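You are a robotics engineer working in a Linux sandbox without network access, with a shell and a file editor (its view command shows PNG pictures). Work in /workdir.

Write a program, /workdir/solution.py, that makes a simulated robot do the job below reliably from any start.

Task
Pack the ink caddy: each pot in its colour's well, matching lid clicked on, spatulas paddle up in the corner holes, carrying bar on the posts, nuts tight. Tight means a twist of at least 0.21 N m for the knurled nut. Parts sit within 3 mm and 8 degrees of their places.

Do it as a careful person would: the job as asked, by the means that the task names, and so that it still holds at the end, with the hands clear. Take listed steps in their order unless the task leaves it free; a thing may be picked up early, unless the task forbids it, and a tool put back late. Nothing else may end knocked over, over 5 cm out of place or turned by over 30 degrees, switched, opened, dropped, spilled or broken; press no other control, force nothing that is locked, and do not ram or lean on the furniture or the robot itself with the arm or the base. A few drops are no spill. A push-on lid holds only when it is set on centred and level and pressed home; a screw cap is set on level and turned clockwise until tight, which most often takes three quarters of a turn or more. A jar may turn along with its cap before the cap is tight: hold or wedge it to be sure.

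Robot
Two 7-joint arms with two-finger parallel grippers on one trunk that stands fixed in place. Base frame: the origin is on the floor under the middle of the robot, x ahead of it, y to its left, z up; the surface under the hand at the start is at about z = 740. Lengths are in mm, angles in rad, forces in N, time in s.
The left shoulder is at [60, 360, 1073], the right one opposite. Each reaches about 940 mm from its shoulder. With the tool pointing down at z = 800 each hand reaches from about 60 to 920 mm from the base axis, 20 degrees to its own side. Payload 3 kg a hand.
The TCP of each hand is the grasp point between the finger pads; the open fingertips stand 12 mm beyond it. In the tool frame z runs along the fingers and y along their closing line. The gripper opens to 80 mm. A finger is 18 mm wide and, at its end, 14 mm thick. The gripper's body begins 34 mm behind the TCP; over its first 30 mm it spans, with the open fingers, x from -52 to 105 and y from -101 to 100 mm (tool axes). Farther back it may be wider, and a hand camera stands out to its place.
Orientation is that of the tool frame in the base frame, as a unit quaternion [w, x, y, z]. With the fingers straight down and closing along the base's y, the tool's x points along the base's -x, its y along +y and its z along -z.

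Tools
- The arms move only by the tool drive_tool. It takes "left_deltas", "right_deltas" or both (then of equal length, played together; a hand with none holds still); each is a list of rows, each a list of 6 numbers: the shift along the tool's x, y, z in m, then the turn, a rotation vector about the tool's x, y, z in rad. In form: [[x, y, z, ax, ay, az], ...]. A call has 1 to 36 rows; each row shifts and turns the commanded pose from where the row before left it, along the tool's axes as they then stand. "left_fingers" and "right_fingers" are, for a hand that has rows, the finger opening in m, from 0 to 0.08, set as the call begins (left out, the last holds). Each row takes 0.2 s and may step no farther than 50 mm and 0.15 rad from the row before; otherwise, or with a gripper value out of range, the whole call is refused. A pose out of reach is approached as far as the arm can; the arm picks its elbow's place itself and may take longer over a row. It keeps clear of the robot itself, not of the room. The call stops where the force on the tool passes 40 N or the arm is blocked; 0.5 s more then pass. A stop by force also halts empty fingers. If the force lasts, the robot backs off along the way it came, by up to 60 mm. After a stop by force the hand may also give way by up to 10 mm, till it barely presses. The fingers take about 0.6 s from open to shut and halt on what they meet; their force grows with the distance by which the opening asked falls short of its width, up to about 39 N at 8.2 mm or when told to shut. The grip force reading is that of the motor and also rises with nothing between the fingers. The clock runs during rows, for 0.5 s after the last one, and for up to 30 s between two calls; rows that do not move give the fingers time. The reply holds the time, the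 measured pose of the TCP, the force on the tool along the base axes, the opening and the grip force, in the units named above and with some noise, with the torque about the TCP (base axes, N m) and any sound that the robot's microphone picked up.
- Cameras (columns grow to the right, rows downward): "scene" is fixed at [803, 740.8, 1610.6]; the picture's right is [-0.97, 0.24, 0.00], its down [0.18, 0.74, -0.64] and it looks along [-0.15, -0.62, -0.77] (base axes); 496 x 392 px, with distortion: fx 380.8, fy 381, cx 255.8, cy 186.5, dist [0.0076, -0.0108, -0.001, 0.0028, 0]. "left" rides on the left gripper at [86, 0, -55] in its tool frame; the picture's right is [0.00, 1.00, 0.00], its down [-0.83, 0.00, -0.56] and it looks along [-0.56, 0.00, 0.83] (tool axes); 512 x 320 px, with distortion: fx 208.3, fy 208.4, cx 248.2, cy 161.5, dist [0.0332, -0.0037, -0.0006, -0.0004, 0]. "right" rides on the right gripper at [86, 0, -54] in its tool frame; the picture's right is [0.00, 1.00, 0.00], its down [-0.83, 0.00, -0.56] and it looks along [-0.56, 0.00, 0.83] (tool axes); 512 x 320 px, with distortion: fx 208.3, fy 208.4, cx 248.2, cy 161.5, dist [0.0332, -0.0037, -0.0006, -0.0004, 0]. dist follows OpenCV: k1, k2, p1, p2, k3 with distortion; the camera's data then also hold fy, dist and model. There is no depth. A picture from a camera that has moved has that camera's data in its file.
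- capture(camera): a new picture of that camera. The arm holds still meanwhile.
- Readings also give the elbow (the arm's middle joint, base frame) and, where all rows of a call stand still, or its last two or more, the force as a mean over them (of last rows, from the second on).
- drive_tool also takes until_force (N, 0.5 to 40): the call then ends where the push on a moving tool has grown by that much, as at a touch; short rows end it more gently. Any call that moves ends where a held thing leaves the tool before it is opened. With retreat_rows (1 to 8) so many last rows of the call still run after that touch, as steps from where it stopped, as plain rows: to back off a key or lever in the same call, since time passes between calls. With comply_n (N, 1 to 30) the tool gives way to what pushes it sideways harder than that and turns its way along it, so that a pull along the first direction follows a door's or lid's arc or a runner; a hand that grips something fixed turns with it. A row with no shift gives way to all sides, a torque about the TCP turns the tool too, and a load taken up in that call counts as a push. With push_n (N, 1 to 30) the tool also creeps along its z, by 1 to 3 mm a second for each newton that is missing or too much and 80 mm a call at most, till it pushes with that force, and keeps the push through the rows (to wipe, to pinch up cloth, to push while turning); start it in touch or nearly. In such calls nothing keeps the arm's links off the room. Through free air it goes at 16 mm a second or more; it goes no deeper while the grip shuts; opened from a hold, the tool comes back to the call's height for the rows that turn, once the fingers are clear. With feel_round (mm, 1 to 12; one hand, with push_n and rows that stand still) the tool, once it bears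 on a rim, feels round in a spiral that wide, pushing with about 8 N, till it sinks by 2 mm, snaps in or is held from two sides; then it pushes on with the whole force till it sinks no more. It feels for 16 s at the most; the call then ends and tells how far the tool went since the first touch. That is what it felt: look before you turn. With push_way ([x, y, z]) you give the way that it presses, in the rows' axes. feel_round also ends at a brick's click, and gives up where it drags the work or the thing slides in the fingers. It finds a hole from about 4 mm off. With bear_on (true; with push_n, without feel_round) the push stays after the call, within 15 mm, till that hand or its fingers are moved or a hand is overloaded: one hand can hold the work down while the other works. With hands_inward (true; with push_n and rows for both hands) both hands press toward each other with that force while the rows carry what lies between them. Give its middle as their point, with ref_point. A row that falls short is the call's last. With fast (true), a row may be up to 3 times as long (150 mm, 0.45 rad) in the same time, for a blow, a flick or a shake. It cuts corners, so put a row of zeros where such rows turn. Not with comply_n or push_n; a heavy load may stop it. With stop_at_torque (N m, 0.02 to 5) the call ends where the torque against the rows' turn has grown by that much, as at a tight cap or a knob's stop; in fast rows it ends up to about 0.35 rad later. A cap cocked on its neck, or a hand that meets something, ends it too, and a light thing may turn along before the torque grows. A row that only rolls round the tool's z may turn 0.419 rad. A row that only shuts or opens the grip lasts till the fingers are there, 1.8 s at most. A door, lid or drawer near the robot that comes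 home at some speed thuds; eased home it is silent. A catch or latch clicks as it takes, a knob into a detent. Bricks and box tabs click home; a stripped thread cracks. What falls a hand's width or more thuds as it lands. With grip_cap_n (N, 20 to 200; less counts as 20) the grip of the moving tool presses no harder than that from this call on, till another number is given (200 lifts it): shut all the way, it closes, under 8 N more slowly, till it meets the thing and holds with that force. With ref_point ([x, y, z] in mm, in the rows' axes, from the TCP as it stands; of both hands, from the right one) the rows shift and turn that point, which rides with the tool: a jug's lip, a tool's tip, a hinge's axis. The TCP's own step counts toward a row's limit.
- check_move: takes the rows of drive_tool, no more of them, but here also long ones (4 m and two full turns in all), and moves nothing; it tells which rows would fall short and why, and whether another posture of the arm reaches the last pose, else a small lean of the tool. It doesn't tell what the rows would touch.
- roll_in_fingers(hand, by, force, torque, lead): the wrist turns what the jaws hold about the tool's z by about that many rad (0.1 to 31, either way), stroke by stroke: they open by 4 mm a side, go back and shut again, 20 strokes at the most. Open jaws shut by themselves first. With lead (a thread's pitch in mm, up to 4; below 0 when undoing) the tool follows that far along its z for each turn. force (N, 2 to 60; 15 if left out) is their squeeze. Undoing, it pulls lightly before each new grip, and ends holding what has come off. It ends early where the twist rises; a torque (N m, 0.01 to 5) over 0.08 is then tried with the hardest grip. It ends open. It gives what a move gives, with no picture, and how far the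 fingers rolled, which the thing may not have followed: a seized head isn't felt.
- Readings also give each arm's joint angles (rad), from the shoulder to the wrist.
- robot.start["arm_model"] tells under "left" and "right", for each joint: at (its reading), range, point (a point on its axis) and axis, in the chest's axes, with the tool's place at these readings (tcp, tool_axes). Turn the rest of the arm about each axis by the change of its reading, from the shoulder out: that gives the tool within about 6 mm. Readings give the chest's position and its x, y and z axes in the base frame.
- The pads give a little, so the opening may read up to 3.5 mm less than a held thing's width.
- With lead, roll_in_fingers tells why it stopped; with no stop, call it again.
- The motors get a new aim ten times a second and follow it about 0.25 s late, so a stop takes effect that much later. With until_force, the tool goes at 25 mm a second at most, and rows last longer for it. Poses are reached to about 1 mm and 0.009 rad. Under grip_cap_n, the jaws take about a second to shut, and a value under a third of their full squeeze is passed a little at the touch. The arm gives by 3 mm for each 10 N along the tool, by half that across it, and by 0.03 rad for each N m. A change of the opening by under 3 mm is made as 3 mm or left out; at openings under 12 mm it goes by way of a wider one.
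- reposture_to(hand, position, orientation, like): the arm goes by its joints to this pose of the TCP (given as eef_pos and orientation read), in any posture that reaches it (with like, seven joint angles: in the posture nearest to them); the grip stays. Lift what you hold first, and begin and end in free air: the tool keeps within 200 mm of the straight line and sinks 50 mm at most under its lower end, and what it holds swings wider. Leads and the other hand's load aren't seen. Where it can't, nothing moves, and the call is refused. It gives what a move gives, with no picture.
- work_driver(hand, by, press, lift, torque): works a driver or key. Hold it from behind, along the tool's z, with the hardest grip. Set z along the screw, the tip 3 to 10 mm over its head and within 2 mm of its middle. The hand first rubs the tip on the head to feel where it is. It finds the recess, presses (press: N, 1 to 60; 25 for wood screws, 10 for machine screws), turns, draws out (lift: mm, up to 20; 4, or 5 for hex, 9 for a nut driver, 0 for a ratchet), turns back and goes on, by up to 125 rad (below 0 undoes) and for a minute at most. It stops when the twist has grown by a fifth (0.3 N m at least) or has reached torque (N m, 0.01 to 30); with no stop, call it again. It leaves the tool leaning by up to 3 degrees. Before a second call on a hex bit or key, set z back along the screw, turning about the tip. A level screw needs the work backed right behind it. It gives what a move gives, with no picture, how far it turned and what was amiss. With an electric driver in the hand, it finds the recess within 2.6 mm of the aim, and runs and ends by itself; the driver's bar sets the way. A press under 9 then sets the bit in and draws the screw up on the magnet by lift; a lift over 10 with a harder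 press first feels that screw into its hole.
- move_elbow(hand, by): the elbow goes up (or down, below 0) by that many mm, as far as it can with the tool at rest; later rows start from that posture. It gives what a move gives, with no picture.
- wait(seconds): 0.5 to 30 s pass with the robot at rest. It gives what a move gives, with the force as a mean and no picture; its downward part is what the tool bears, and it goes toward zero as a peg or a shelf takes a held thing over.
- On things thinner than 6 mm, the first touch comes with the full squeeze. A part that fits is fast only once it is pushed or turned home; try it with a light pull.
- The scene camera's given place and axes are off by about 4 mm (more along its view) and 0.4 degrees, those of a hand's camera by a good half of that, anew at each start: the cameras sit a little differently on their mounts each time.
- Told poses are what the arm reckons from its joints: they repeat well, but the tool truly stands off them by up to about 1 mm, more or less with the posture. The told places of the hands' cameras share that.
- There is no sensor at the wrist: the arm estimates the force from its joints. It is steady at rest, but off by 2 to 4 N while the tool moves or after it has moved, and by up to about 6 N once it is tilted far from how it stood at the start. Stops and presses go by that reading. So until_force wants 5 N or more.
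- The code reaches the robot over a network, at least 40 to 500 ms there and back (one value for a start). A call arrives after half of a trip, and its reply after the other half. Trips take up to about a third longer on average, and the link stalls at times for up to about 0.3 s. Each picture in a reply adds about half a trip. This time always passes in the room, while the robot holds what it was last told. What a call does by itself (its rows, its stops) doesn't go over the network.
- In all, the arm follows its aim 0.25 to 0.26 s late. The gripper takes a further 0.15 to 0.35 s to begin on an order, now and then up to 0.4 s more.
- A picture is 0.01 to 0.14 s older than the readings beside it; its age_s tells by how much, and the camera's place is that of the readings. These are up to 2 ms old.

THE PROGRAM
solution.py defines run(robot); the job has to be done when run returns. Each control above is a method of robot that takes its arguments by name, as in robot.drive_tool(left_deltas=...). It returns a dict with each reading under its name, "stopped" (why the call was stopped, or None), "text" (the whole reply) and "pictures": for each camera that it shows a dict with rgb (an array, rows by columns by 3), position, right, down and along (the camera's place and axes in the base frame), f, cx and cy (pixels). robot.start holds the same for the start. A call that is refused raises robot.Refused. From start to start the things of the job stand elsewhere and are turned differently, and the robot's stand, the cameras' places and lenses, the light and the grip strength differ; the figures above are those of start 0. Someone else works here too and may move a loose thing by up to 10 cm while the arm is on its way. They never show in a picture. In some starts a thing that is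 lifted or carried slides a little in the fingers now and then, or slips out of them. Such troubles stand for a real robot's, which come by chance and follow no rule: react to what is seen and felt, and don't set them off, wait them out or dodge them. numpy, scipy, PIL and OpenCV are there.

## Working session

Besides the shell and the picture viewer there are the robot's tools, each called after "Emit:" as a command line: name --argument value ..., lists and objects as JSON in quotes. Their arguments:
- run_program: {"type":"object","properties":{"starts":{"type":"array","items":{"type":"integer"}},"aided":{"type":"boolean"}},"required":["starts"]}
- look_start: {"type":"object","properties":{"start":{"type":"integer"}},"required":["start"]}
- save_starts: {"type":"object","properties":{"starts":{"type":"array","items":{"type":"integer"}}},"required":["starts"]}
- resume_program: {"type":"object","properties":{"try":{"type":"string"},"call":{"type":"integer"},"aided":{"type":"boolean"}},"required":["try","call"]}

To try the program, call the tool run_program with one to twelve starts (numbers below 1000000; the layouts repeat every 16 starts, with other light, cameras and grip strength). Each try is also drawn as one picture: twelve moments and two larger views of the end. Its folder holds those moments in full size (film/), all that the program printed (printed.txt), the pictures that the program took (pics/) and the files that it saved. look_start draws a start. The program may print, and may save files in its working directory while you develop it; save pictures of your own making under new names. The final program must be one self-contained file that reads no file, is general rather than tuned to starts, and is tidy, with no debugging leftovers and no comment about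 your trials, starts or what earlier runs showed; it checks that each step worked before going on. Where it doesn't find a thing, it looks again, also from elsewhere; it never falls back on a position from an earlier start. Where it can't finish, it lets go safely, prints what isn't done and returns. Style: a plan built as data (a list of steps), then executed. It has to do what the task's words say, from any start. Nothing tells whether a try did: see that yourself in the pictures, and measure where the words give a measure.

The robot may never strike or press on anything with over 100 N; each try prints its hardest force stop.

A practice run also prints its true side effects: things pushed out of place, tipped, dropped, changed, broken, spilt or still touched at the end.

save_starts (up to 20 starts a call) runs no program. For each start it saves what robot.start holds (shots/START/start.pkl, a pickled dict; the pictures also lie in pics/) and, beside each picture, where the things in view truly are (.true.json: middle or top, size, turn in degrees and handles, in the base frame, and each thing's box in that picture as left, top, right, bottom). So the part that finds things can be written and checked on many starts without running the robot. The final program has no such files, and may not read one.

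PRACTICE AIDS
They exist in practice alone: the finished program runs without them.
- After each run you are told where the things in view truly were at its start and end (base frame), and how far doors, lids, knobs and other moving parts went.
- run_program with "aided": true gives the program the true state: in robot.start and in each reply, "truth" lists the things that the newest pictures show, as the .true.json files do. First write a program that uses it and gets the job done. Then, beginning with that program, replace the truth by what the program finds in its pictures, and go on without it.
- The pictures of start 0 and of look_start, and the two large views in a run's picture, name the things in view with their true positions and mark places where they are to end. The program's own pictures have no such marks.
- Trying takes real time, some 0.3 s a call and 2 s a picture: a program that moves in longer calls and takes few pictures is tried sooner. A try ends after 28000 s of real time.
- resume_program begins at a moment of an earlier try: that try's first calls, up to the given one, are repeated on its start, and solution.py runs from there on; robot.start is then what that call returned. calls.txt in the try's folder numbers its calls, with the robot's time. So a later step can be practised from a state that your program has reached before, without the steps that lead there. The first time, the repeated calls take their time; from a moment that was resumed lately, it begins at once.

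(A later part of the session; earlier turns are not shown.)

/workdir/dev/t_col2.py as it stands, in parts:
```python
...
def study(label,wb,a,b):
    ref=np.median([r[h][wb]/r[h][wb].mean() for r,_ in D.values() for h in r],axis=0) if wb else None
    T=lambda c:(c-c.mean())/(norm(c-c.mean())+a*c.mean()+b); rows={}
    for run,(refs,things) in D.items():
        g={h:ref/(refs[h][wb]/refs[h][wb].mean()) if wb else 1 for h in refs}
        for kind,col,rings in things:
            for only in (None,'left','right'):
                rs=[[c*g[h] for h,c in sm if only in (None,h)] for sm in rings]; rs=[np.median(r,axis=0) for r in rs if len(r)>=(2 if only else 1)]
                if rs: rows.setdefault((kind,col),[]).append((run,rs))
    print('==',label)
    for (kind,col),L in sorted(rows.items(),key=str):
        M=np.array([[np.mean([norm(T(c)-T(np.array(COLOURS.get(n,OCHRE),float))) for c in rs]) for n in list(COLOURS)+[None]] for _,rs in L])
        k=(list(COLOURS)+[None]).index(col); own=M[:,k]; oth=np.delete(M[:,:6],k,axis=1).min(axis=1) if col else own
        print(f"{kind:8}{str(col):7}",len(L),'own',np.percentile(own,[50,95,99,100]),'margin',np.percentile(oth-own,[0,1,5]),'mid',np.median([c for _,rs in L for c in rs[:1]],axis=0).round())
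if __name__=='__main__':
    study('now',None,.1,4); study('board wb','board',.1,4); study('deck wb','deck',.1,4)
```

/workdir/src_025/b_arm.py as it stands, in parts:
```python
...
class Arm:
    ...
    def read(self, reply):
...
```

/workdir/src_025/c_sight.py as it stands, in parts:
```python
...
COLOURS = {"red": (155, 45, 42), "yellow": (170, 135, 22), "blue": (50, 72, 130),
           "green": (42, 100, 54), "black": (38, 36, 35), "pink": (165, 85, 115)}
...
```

```bash
cd /workdir && cat > dev/t_col3.py <<'E'
exec(open('dev/t_col2.py').read().replace("__name__=='__main__'","False").replace("(None,'left','right')","(None,)"))
COLOURS['black']=(39,38,38)
study('none',None,.1,4); study('deck wb','deck',.1,4); study('deck wb','deck',.15,6)
E
python3 dev/t_col3.py | tail -40; cat dev/t_stock.py; cat dev/x_survey.py | head -30
```

```text
deck [88.48 62.86 48.69] ratio [1.33 0.94 0.73] sd [0.04 0.01 0.03] [1.21 0.91 0.63] [1.43 0.98 0.82] bright [ 45.05  52.11  66.87  81.59 106.11]
== none
lid     black   115 own [0.14 0.31 0.43 0.48] margin [-0.06  0.06  0.22] mid [42. 40. 39.]
lid     blue    115 own [0.04 0.1  0.13 0.16] margin [0.58 0.64 0.72] mid [ 58.  81. 152.]
lid     green   115 own [0.03 0.1  0.13 0.14] margin [0.66 0.71 0.76] mid [ 45. 109.  59.]
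lid     red     115 own [0.02 0.1  0.18 0.18] margin [0.02 0.16 0.18] mid [177.  53.  53.]
lid     yellow  115 own [0.02 0.05 0.1  0.16] margin [0.59 0.62 0.65] mid [183. 148.  22.]
pot     black   115 own [0.19 0.34 0.4  0.44] margin [0.02 0.04 0.16] mid [38. 37. 38.]
pot     blue    115 own [0.06 0.14 0.15 0.15] margin [0.59 0.63 0.68] mid [ 53.  83. 158.]
pot     green   115 own [0.09 0.23 0.33 0.5 ] margin [0.19 0.39 0.5 ] mid [ 58. 127.  74.]
pot     pink    115 own [0.11 0.24 0.45 0.49] margin [-0.03  0.01  0.05] mid [207. 115. 153.]
pot     red     115 own [0.02 0.05 0.09 0.1 ] margin [0.2  0.23 0.28] mid [158.  40.  40.]
pot     yellow  115 own [0.04 0.08 0.09 0.12] margin [0.54 0.55 0.58] mid [205. 170.  39.]
spatula None    460 own [0.13 0.35 0.62 0.68] margin [0. 0. 0.] mid [100.  75.  45.]
== deck wb
lid     black   115 own [0.11 0.24 0.25 0.26] margin [0.3  0.31 0.37] mid [41. 40. 40.]
lid     blue    115 own [0.03 0.1  0.12 0.14] margin [0.64 0.66 0.72] mid [ 58.  82. 153.]
lid     green   115 own [0.03 0.08 0.1  0.16] margin [0.65 0.78 0.79] mid [ 45. 109.  60.]
lid     red     115 own [0.03 0.1  0.16 0.19] margin [0.13 0.14 0.19] mid [177.  53.  53.]
lid     yellow  115 own [0.02 0.05 0.08 0.13] margin [0.64 0.65 0.66] mid [182. 147.  22.]
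pot     black   115 own [0.17 0.25 0.3  0.31] margin [0.22 0.23 0.3 ] mid [39. 37. 38.]
pot     blue    115 own [0.05 0.13 0.17 0.21] margin [0.48 0.6  0.68] mid [ 53.  84. 159.]
pot     green   115 own [0.08 0.24 0.3  0.39] margin [0.27 0.39 0.51] mid [ 58. 126.  75.]
pot     pink    115 own [0.1  0.24 0.38 0.47] margin [0.04 0.05 0.07] mid [206. 116. 153.]
pot     red     115 own [0.02 0.04 0.09 0.1 ] margin [0.23 0.25 0.29] mid [160.  40.  40.]
pot     yellow  115 own [0.03 0.07 0.08 0.09] margin [0.54 0.55 0.58] mid [207. 170.  38.]
spatula None    460 own [0.12 0.36 0.61 0.64] margin [0. 0. 0.] mid [101.  75.  45.]
== deck wb
lid     black   115 own [0.08 0.17 0.19 0.2 ] margin [0.33 0.35 0.41] mid [41. 40. 40.]
lid     blue    115 own [0.04 0.11 0.14 0.15] margin [0.51 0.54 0.59] mid [ 58.  82. 153.]
lid     green   115 own [0.03 0.07 0.09 0.15] margin [0.54 0.69 0.7 ] mid [ 45. 109.  60.]
lid     red     115 own [0.03 0.12 0.2  0.23] margin [0.06 0.08 0.15] mid [177.  53.  53.]
lid     yellow  115 own [0.02 0.04 0.07 0.12] margin [0.6  0.62 0.62] mid [182. 147.  22.]
pot     black   115 own [0.12 0.2  0.23 0.24] margin [0.26 0.29 0.35] mid [39. 37. 38.]
pot     blue    115 own [0.06 0.14 0.18 0.23] margin [0.35 0.47 0.57] mid [ 53.  84. 159.]
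pot     green   115 own [0.09 0.24 0.29 0.35] margin [0.22 0.3  0.42] mid [ 58. 126.  75.]
pot     pink    115 own [0.09 0.22 0.34 0.41] margin [0.06 0.07 0.08] mid [206. 116. 153.]
pot     red     115 own [0.02 0.05 0.11 0.11] margin [0.19 0.2  0.27] mid [160.  40.  40.]
pot     yellow  115 own [0.03 0.07 0.08 0.09] margin [0.5  0.51 0.54] mid [207. 170.  38.]
spatula None    460 own [0.14 0.38 0.58 0.61] margin [0. 0. 0.] mid [101.  75.  45.]
exec(open('dev/lab.py').read())
for s in (6,9,10,14):
    views=survey_views(s); c=true_caddy(s); t0=time.time(); b=Bench(); b.caddy.pose=c; b.board.pose=c@pose((-10,0,-12)); tr=truth(s)
    b.take_stock(views,c[:2,3]-(40,0),(300,520)); out=[]
    for t in b.things:
        if t.pose is None: out.append(f'{t} MISSING'); continue
        ds=[norm(t.pose[:2,3]-q['centre'][:2]) for q in tr if t.kind.name in q['name'].split('pot spat')[-1]+' '+q['name'][4:]*('spat' in q['name']) and (t.colour or '') in q['name']]
        out.append(f"{str(t)[:10]} {min(ds):.1f}" if ds else f"{t} {t.pose[:3,3]} t{tilt_of(t.pose)/DEG:.0f}")
    print(s,round(time.time()-t0,1),' | '.join(out))
    b.check(views,c[:3,3],500); print('  lost',[str(t) for t in b.missing()], [[round(tilt_of(t.pose)/DEG,1),round(yaw_of(t.pose)/DEG)] for t in b.all_of(SPATULAS) if t.pose is not None])
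    print('  ',[list(COLOURS)[i] for i in linear_sum_assignment([colour_misfit(COLOURS,views,c@pose((*w,0)),WELL_PAINT) for w in WELLS])[1]])


def run(robot):
    arms = [Arm(robot, s) for s in ('left', 'right')]
    found = []
    for p in robot.start['pictures'].values():
        v = View(p)
        found.append(Chart([v], (650, 0), (450, 650), 3).match(CADDY.top(), BOARD_Z, 1, np.arange(-88, 90, 4) * DEG)[0] + (v,))
    g, _, v = max(found, key=lambda f: f[1])
    caddy = fit(CADDY, g, [v], (10, 10, 0, 0, 0, .1)).pose
    print(caddy)
    for arm, other in (arms[::-1], arms):
        other.park()
        o = arm.outward
        for at, tw, d in (((0, 30*o), 135, 190), ((0, 30*o), 45, 140), ((0, 30*o), -45, 200), ((0, 30*o), -135, 150),
                          ((0, 330*o), -60, 240), ((0, 330*o), 45, 240), ((-200, 100*o), 120, 230)):
            arm.travel(arm.viewpoint(apply(caddy, (*at, DECK)), tw * DEG * o, d))
            arm.look()
    robot.capture(camera='scene')
```

```bash
cd /workdir && ls && wc -l src/*.py && cat src/c_sight.py
```

```text
dev
pics
runs
shots
solution.py
src
src_010
src_011
src_012
src_014
src_015
src_019
src_020
src_021
src_023
src_025
start0
view
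  466 src/a_core.py
  228 src/b_arm.py
  441 src/c_sight.py
  704 src/d_job.py
 1839 total


# ---------------------------------------------------------------- the things and where they are

# A hold's middle is given with the thing turned by one of the yaws, so that x leads away from the
# camera and y is the closing line; the TCP stays above that middle by the lift, and the hand may
# roll about x by one of the rolls. Yaws, rolls and tilts are in degrees.
Hold = namedtuple("Hold", "cost middle yaws width lift rolls", defaults=[(0,)])
# sure: the support from which a fit counts; tilts: how it may be tilted when it is put aside.
Kind = namedtuple("Kind", "name shape holds round sure tilts", defaults=[(0, 8, 16, 30, 90, 95, 180)])
ALL_ROUND = range(0, 360, 10)
POTS = Kind("pot", POT, (Hold(0, (0, 0, 41), ALL_ROUND, 48, 0),), True, 0.36)
LIDS = Kind("lid", LID, (Hold(0, (0, 0, 6.5), ALL_ROUND, 54, 8),), True, 0.42, (0, 16, 30, 45, 60, 90, 180))
NUTS = Kind("nut", NUT, (Hold(0, (0, 0, 10.5), ALL_ROUND, 29, 4.5),), True, 0.38)
SPATULAS = Kind("spatula", SPATULA, (
    *(Hold(0, (0, 0, 97), (yaw,), 18, 5) for yaw in (0, 180)),
    *(Hold(cost, (0, 0, z), ALL_ROUND, 12, 6) for cost, z in ((15, 62), (25, 40), (35, 14)))),
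    False, 0.28, (90,))
BARS = Kind("carrying bar", BAR, tuple(
    Hold(abs(x + 62) / 4, (x, 0, 5.5), (yaw,), *across)
    for x in (-62, -78, -124, -140, 0) for yaw in (90, 270)
    for across in ((24, 8.9, (0, 9, -9, 14, -14, 17, -17, 20, -20)), (11, 8, (90, -90)))),
    False, 0.45, (0, 7, 14, 20, 60))
COLOURS = {"red": (155, 45, 42), "yellow": (170, 135, 22), "blue": (50, 72, 130),
           "green": (42, 100, 54), "black": (38, 36, 35), "pink": (165, 85, 115)}
OCHRE = (165, 122, 55)  # wood and brass
PAINT = {POTS: [Shape().ring(14, 49), Shape().ring(24, 28, face=0, wall=True)],
         LIDS: [Shape().ring(16, 13), Shape().ring(16, 6, face=-1)],
         NUTS: [Shape().ring(10, 16), Shape().ring(6.5, 0, face=-1),
                Shape().ring(14.8, 10, face=0, wall=True)],
         SPATULAS: [Shape().ring(6, z, face=0, wall=True) for z in (20, 38, 56)]}
WELL_PAINT = [Shape().ring(28.2, DECK)]
CELL = 4.0


def tumbles(yaw_step, tilt_step, bases=((0, 0, 0),), tilts=180):
    """Rows of turns, each of which tips a thing over step by step in one direction."""
    return [[upright(0, 0, 0, yaw * DEG) @ pose(turn=(0, tilt * DEG, 0)) @ pose(turn=np.multiply(base, DEG))
             for tilt in np.arange(-tilts, tilts, tilt_step)]
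            for base in bases for yaw in range(0, 180, yaw_step)]


TUMBLES = {POTS: tumbles(15, 15), LIDS: tumbles(20, 10), NUTS: tumbles(30, 22.5),
           SPATULAS: tumbles(6, 6, [(0, 0, 0), (0, 0, 90)]),
           BARS: tumbles(3, 3, [(0, 0, 90), (-69.3, -69.3, -69.3)], 45)}


class Thing:
    """Something on the table.

    Its pose is None as long as it has to be looked for; haunts are poses that it had or was to have.
    """

    halo = 1.0

    def __init__(self, shape, frame=None, kind=None, colour=None):
        self.shape, self.pose, self.kind, self.colour = shape, frame, kind, colour
        self.packed, self.haunts = False, []

    def __str__(self):
        return " ".join(filter(None, (self.colour, self.kind.name)))

    def lose(self):
        self.haunts.append(self.pose)
        self.pose, self.packed = None, False

    def adopt(self, fits, least):
        """Takes the pose of the best fit if that has enough support; returns whether it has."""
        best = max(fits, key=by_support, default=None)
        if best and best.support > least:
            self.pose = untwisted(best.pose) if self.kind.round else best.pose
        return self.pose is not None

    def distance(self, points, hollow=True):
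        return self.shape.distance(apply(inverse(self.pose), points), hollow)


def middle_of(shape, frame):
    points = apply(frame, shape.edges[:, 0])
    return (points.max(axis=0) + points.min(axis=0)) / 2


def lowest(shape, frame):
    return apply(frame, shape.edges[:, 0])[:, 2].min()


def settled(shape, frame, at, floor):
    """The shape, turned as in the frame, with its middle over a place and its foot on a floor."""
    return pose((*(at - middle_of(shape, frame)[:2]), floor - lowest(shape, frame))) @ frame


def untwisted(frame):
    """A round thing's pose without a turn about its own axis, and level if it nearly is."""
    tilt = tilt_of(frame)
    if np.sin(tilt) < 0.08:
        return pose(frame[:3, 3], (0, np.pi * round(tilt / np.pi), 0))
    return upright(*frame[:3, 3], np.arctan2(frame[1, 2], frame[0, 2])) @ pose(turn=(0, tilt, 0))


def unlike(thing, one, other):
    """Whether a thing is turned so differently in two poses that it looks different."""
    axes = slice(2 * thing.kind.round, 3)
    return np.abs((one[:3, axes] * other[:3, axes]).sum(axis=0)).min() < 0.92 or one[:3, 2] @ other[:3, 2] < 0


def nearest_views(views, at, count=4):
    ends = np.array([at, at + 20 * UP])
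    return sorted((view for view in views if view.shows(ends).all()),
                  key=lambda view: norm(view.eye - at))[:count]


def tint(rgb):
    """The hue as a vector that is short for grey, and that gloss changes little."""
    chroma = rgb - np.mean(rgb)
    return chroma / (norm(chroma) + 0.1 * np.mean(rgb) + 4)


def colour_misfit(names, views, frame, paint):
    """How unlike each named colour the painted rings of a thing look."""
    misfits = []
    for ring in paint:
        points = apply(frame, ring.edges[:, 0])
        normals = ring.edges[:, 2:].sum(axis=1) @ frame[:3, :3].T
        samples = []
        for view in nearest_views(views, points.mean(axis=0), 5):
            seen = view.shows(points) & ((normals * unit(view.eye - points)).sum(axis=1) > 0.3)
            if seen.sum() > 2:
                samples.append(np.median(view.sample(view.rgb, view.pixels(points[seen])), axis=0))
        if samples:
            shade = tint(np.median(samples, axis=0))
            misfits.append([norm(shade - tint(np.array(COLOURS.get(name, OCHRE)))) for name in names])
    return np.mean(misfits, axis=0) if misfits else np.ones(len(names))


def find_caddy(view, middle, half, yaws):
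    guess = Chart([view], middle, half, 3).match(CADDY.top(), BOARD_Z, yaws=yaws)[0][0]
    return fit(CADDY, guess, [view], (6, 6, 4, 0.01, 0.01, 0.04), reaches=(6, 4, 3, 2, 1.5, 1.5))


def calibrate(views, caddy):
    """How a hand's camera sits on its mount, and the caddy's pose, from views of the caddy."""
    sights = []
    for view in views:
        found = find_caddy(view, caddy[:2, 3], (200, 200), [yaw_of(caddy)])
        if found.support > 0.4 and apart(found.pose, caddy) < 20:
            points = view.outline(CADDY, found.pose)[0]
            sights.append((view, apply(inverse(found.pose), points), view.pixels(points)))
    if len(sights) < 3:
        raise Trouble("the caddy is not seen from enough sides")

    def poses(x):
        return pose(3 * x[:3], 0.005 * x[3:6]), caddy @ upright(*(x[6:] * (30, 30, 0.3, 0.05)))

    def misses(x):
        mount, frame = poses(x)
        parts = [x]
        for view, points, pixels in sights:
            view.set_mount(mount)
            miss = view.pixels(apply(frame, points)) - pixels
            parts.append(8 * miss.ravel() / np.sqrt(len(points)))
        return np.hstack(parts)

    solution = least_squares(misses, np.zeros(10))
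    if solution.cost > 40:
        raise Trouble("the views of the caddy disagree")
    return poses(solution.x)


class Bench:
    """What is known of the table: the board, the caddy, the fixtures and the loose things."""

    def __init__(self):
        self.board, self.caddy, self.fixtures = Thing(BOARD), Thing(CADDY), []
        self.things = [Thing(kind.shape, None, kind, colour) for kind in (POTS, LIDS) for colour in COLOURS]
        self.things += [Thing(kind.shape, None, kind) for kind in [BARS] + 2 * [NUTS] + 4 * [SPATULAS]]

    def all_of(self, kind):
        return [thing for thing in self.things if thing.kind is kind]

    def missing(self):
        return [thing for thing in self.things if thing.pose is None]

    def around(self, at, radius, but=None):
        """The caddy, fixtures and things that come within about the radius of a place."""
        return [thing for thing in [self.caddy] + self.fixtures + self.things
                if thing is not but and thing.pose is not None
                and thing.distance(np.array([[at[0], at[1], thing.pose[2, 3]]]))[0] < radius]

    def floor_gap(self, points):
        return np.minimum(self.board.distance(points), points[..., 2] - TABLE_Z)

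    def floors(self, at):
        """The heights on which something at this place can stand."""
        outside = (np.abs(apply(inverse(self.board.pose), (*at[:2], 0))[:2]) - BOARD_HALF).max()
        return [z for z, possible in ((BOARD_Z, outside < 8), (TABLE_Z, outside > -8)) if possible]

    def clearance(self, points, but=None):
        """For each set of points, the room to the board's side, to things and to the space under them."""
        flat = points.reshape(-1, 3)
        middle, span = (flat.max(axis=0) + flat.min(axis=0)) / 2, norm(np.ptp(flat, axis=0)[:2]) / 2
        low = points[..., 2] < BOARD_Z - 3
        room = np.where(low, self.board.distance(points), 20).min(axis=-1, initial=20)
        for thing in self.around(middle, span + 20, but):
            level = np.maximum(points, (-np.inf, -np.inf, lowest(thing.shape, thing.pose) + 5))
            room = np.minimum(room, thing.distance(level).min(axis=-1))
        return room

    def move_caddy(self, frame):
        for thing in self.things:
            if thing.packed:
                thing.pose = frame @ inverse(self.caddy.pose) @ thing.pose
        self.caddy.pose = frame

    def measure_caddy(self, view):
        """Updates the caddy from one picture; returns whether it is seen near where it was."""
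        others = self.around(self.caddy.pose[:3, 3], 260, self.caddy)
        for shifts in (lattice((0, 1), (0, 1), (0, 1)), lattice((15, 2.5), (15, 2.5), (0, 1))):
            guess = upright(*self.caddy.pose[:2, 3], BOARD_Z, yaw_of(self.caddy.pose))
            guess = search(CADDY, [guess], shifts, [view], others)[0]
            found = fit(CADDY, guess, [view], (2, 2, 0.5, 0.001, 0.001, 0.01), others)
            if found.support > 0.4 and found.count > 40:
                self.move_caddy(found.pose)
                return True
        return False

    def trace_caddy(self, views):
        """Searches far and wide for a caddy that has been moved; returns whether it is found."""
        yaws = yaw_of(self.caddy.pose) + np.arange(-44, 45, 2) * DEG
        chart = Chart(views, self.caddy.pose[:2, 3], (300, 340), 3)
        self.move_caddy(chart.match(CADDY.top(), BOARD_Z, yaws=yaws)[0][0])
        return any([self.measure_caddy(view) for view in views])

    def measure(self, thing, guesses, views, span=5.0):
        """The best fit of a thing that rests near one of the guesses."""
        kind, at = thing.kind, middle_of(thing.shape, guesses[0])
        views = nearest_views(views, at)
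        others = self.around(at, 90, thing)
        fits = []
        for guess in search(kind.shape, guesses, lattice((span, 1.25), (span, 1.25), (0, 1)), views, others,
                            count=1 + len(guesses) // 12):
            sway = 0.15 if np.sin(tilt_of(guess)) > 0.1 else 0.004
            leeway = (2, 2, 0.4, sway, sway, {SPATULAS: 0.3, BARS: 0.03}.get(kind, sway))
            foot = guess[:3, 3] if tilt_of(guess) < 0.1 else middle_of(kind.shape, guess)
            fits.append(fit(kind.shape, guess, views, leeway, others, pose(foot)))
        best = max(fits, key=by_support)
        return best._replace(pose=untwisted(best.pose)) if kind.round else best

    def candidates(self, kind, chart):
        """Groups of poses, each for one place that may hold a thing of this kind."""
        if kind in (POTS, LIDS, BARS):
            yaws = np.arange(0, 180, 2) * DEG if kind is BARS else [0.0]
            for z in (BOARD_Z, TABLE_Z) + (BOARD_Z + 8,) * (kind is BARS):
                for frame, score in chart.match(kind.shape.top(), z, 14, yaws):
                    if score > 0.45 and (kind is BARS or z in self.floors(frame[:2, 3])):
                        yield [frame]
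            return
        for at in chart.ochre_spots(BOARD_Z + 8, 30):
            if kind is SPATULAS:
                yield [upright(*at, BOARD_Z, yaw * DEG) for yaw in range(0, 180, 30)]
            else:
                turns = [upright(0, 0, 0, yaw * DEG) @ pose(turn=(0, tilt * DEG, 0))
                         for tilt in (0, 25, 45, 90, 180) for yaw in range(0, 360 if tilt % 180 else 1, 30)]
                yield [settled(NUT, turn, at, z) for z in self.floors(at) for turn in turns]

    def relief(self, spots, but=None):
        """The heights of the table, or of what is known to stand on it, at places in a list."""
        heights = np.full(len(spots), TABLE_Z)
        for thing in [self.board] + self.around(spots.mean(axis=0), np.inf, but):
            corners = apply(thing.pose, thing.shape.corners())
            low, high = corners.min(axis=0), corners.max(axis=0)
            near = ((spots > low) & (spots < high))[:, :2].all(axis=1)
            levels = np.arange(high[2], low[2], -2)
            inside = thing.distance(spots[near, None] * (1, 1, 0) + levels[:, None] * UP) < 0.5
            heights[near] = np.maximum(heights[near], (inside * levels).max(axis=1))
        return heights

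    def resting_poses(self, kind, at, half):
        """For each turn of a thing: its pose at the place, and the shifts after which it could rest."""
        corners = kind.shape.edges[:, 0] - middle_of(kind.shape, np.eye(4))
        margin, count = int(norm(corners, axis=1).max() / CELL) + 2, 2 * int(half / CELL) + 1
        far = (margin + count // 2) * CELL
        shifts = lattice((far, CELL), (far, CELL), (0, 1))
        side = count + 2 * margin
        relief = minimum_filter(self.relief(at + shifts).reshape(side, side), 2) - at[2]
        shifts = shifts.reshape(side, side, 3)[margin:-margin, margin:-margin]
        for turns in TUMBLES[kind]:
            heights = np.full((len(turns), count, count), -np.inf)
            for height, turn in zip(heights, turns):
                for x, y, z in apply(turn, corners):
                    row, column = margin + round(y / CELL), margin + round(x / CELL)
                    np.maximum(height, relief[row:row + count, column:column + count] - z, out=height)
            stable = heights <= minimum_filter(heights, (3, 1, 1), mode="wrap")
            for height, turn, where in zip(heights, turns, stable):
                if where.any():
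                    frame = pose(at) @ turn @ pose(-middle_of(kind.shape, np.eye(4)))
                    yield frame, shifts[where] + height[where][:, None] * UP

    def refine(self, thing, guess, views):
        """The fit of a thing near a guess, however it may be tilted."""
        middle = pose(middle_of(thing.shape, np.eye(4)))
        others = self.around(apply(guess, middle[:3, 3]), 160, thing)
        guess = search(thing.shape, [guess], lattice((3, 1.5), (3, 1.5), (4.5, 1.5)), views, others)[0]
        leeway = (2, 2, 2, 0.15, 0.15, 0.4 if thing.kind is SPATULAS else 0.15)
        found = fit(thing.shape, guess, views, leeway, others, guess @ middle, (4, 4, 3, 2, 1.5, 1.5))
        if thing.kind.round:
            flipped = found.pose @ middle @ pose(turn=(np.pi, 0, 0)) @ inverse(middle)
            flipped = fit(thing.shape, flipped, views, leeway, others, flipped @ middle)
            found = max(found, flipped, key=lambda found: (found.support - 0.4) * found.count)
        return found._replace(support=found.support - self.doubt(thing, found.pose, views))

    def doubt(self, thing, frame, views):
        """How much speaks against a pose: no room there, nothing to rest on, the wrong colour.

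        A nut shows few edges, so a spot of brass speaks for it, unless the other nut is there.
        """
        middle, rim = middle_of(thing.shape, frame), apply(frame, thing.shape.edges[:, 0])
        points = np.vstack([rim, (rim + middle) / 2])
        room = self.floor_gap(points)
        for other in self.around(middle, 160, thing):
            room = np.minimum(room, other.distance(points, other is self.caddy or thing.kind is SPATULAS))
        doubt = 1.5 * (room < -4.5).mean() + 0.02 * np.clip(room.min() - 4, 0, 10)
        if thing.kind in PAINT:
            misfit = colour_misfit([thing.colour], views, frame, PAINT[thing.kind])[0]
            doubt += 2 * max(misfit - (0.45 if thing.colour else 0.22), 0)
        if thing.kind is NUTS:
            ochre = Chart(views, middle[:2], (42, 42), 3).ochre(middle[2])[14, 14]
            taken = any(other.kind is NUTS for other in self.around(middle, 10, thing))
            doubt += 0.3 if taken else 0.8 * (0.2 - ochre.clip(0.15, 0.4))
        return doubt

    def rummage(self, thing, views, at, half, hints):
        """Fits of a thing that lies anyhow and on anything around a place, the best first."""
        known = [self.board] + self.around(at, half + 130, thing)
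        fields = {view: view.strange_edges(known) for view in views}
        ranked, guesses = [], []
        for frame, shifts in self.resting_poses(thing.kind, at, half):
            scores = sweep(thing.shape, frame, shifts, fields)
            ranked += [(scores[i], pose(shifts[i]) @ frame) for i in np.argsort(-scores)[:8]]
        for _, frame in sorted(ranked, key=lambda entry: -entry[0]):
            middle = middle_of(thing.shape, frame)
            near = [other for other, there in guesses if norm(middle - there) < 12]
            if len(near) * half < 300 and all(unlike(thing, frame, other) for other in near):
                guesses.append((frame, middle))
                if len(guesses) == 30:
                    break
        frames = [frame for frame, _ in guesses]
        frames += [frame for frame in hints if norm((middle_of(thing.shape, frame) - at)[:2]) < half + 20]
        fits = [self.refine(thing, frame, views) for frame in frames]
        return sorted(fits, key=by_support, reverse=True)

    def is_vacant(self, shape, frame):
        at = middle_of(shape, frame)
        return all(thing in self.fixtures and shape is not NUT or thing.distance(at[None])[0] > 6
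                   and thing.distance(np.array([[*at[:2], thing.pose[2, 3] + 6]]))[0] > 6
                   for thing in self.around(at, 30))

    def spot(self, kind, chart):
        """Gives the missing things of a kind the poses that the chart shows for them."""
        missing = [thing for thing in self.all_of(kind) if thing.pose is None]
        fits = [self.measure(missing[0], group, chart.views, 7.5)
                for group in self.candidates(kind, chart) if self.is_vacant(kind.shape, group[0])]
        frames = []
        for found in sorted(fits, key=by_support, reverse=True):
            if found.support > kind.sure and all(apart(found.pose, frame) > 22 for frame in frames):
                frames.append(found.pose)
        frames = frames[:len(missing)]
        costs = np.zeros((len(frames), len(missing)))
        if missing[0].colour:
            for row, frame in zip(costs, frames):
                row += colour_misfit([thing.colour for thing in missing], chart.views, frame, PAINT[kind])
        for row, column in zip(*linear_sum_assignment(costs)):
            if costs[row, column] < 0.6:
                missing[column].pose = frames[row]
                self.note_fixtures(missing[column])

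    def note_fixtures(self, thing):
        """Adds the stand that a spatula is found in, or the rests under the bar."""
        frame = upright(*thing.pose[:2, 3], BOARD_Z, yaw_of(thing.pose))
        found = []
        if thing.kind is SPATULAS and tilt_of(thing.pose) < 0.2:
            found = [Thing(STAND, frame)]
        if thing.kind is BARS and abs(thing.pose[2, 3] - BOARD_Z - 8) < 3:
            found = [Thing(REST, frame @ pose((0, y, 0))) for y in (-96, 96)]
        self.fixtures += [new for new in found if all(apart(new.pose, old.pose) > 8 for old in self.fixtures)]

    def check(self, views, at, radius, but=None):
        """Measures the loose things that these pictures show near a place, or marks them lost."""
        for thing in self.around(at, radius, but):
            if thing.kind and not thing.packed:
                middle = middle_of(thing.shape, thing.pose)
                others = self.around(middle, 90, thing)
                clear = [view for view in views if norm(view.eye - middle) < 380
                         and view.shows(apply(thing.pose, thing.shape.top()[:, 0]), others).mean() > 0.7]
                if clear:
                    found = self.measure(thing, [thing.pose], clear)
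                    if found.support > 0.8 * thing.kind.sure:
                        thing.pose = found.pose
                    elif found.count:
                        thing.lose()

    def take_stock(self, views, middle, half):
        chart = Chart(views, middle[:2], half)
        for kind in (POTS, LIDS, BARS, SPATULAS, NUTS):
            if any(thing.kind is kind for thing in self.missing()):
                self.spot(kind, chart)


class Terrain:
    """The heights all over the table, to find ways on which a load can stay low."""

    def __init__(self, bench, load):
        spots = bench.board.pose[:3, 3] + lattice((150 * CELL, CELL), (210 * CELL, CELL), (0, 1))
        self.heights = bench.relief(spots, load).clip(BOARD_Z).reshape(421, 301).astype(np.float32)
        self.spots = spots[:, :2].reshape(421, 301, 2)

    def spread(self, radius):
        disc = cv2.getStructuringElement(cv2.MORPH_ELLIPSE, (2 * int(radius / CELL) + 1,) * 2)
        return cv2.dilate(self.heights, disc)

    def gaps(self, points):
        """For each set of points, how high it is above what lies under it or close by."""
        ground = View.sample(self.spread(12), (points[..., :2] - self.spots[0, 0]) / CELL, cv2.INTER_NEAREST)
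        return (points[..., 2] - ground.clip(BOARD_Z)).min(axis=-1)

    def route(self, start, end, shoulder):
        """A line between two places that leads round high things and stays within reach."""
        spots = self.spots[::3, ::3]
        climb = np.maximum(self.spread(48), self.spread(100) - 70)[::3, ::3] - BOARD_Z
        cost = 1 + 0.1 * climb + (np.abs(norm(spots - shoulder[:2], axis=2) - 540) - 220).clip(0)
        first, last = (np.unravel_index(norm(spots - at, axis=2).argmin(), cost.shape) for at in (start, end))
        steps = [step for step in product((-1, 0, 1), repeat=2) if any(step)]
        ahead = np.full(cost.shape, np.inf)
        ahead[last] = 0
        for _ in range(sum(cost.shape)):
            onward = [np.roll(ahead, step, (0, 1)) + norm(step) * cost for step in steps]
            ahead = np.min([ahead] + onward, axis=0)
        cells = [first]
        while cells[-1] != last:
            cells.append(min((tuple(np.add(cells[-1], step)) for step in steps), key=ahead.__getitem__))
        line = uniform_filter1d(np.array([spots[cell] for cell in cells]), 5, axis=0, mode="nearest")
        return np.vstack([start, line[1:-1], end])
```

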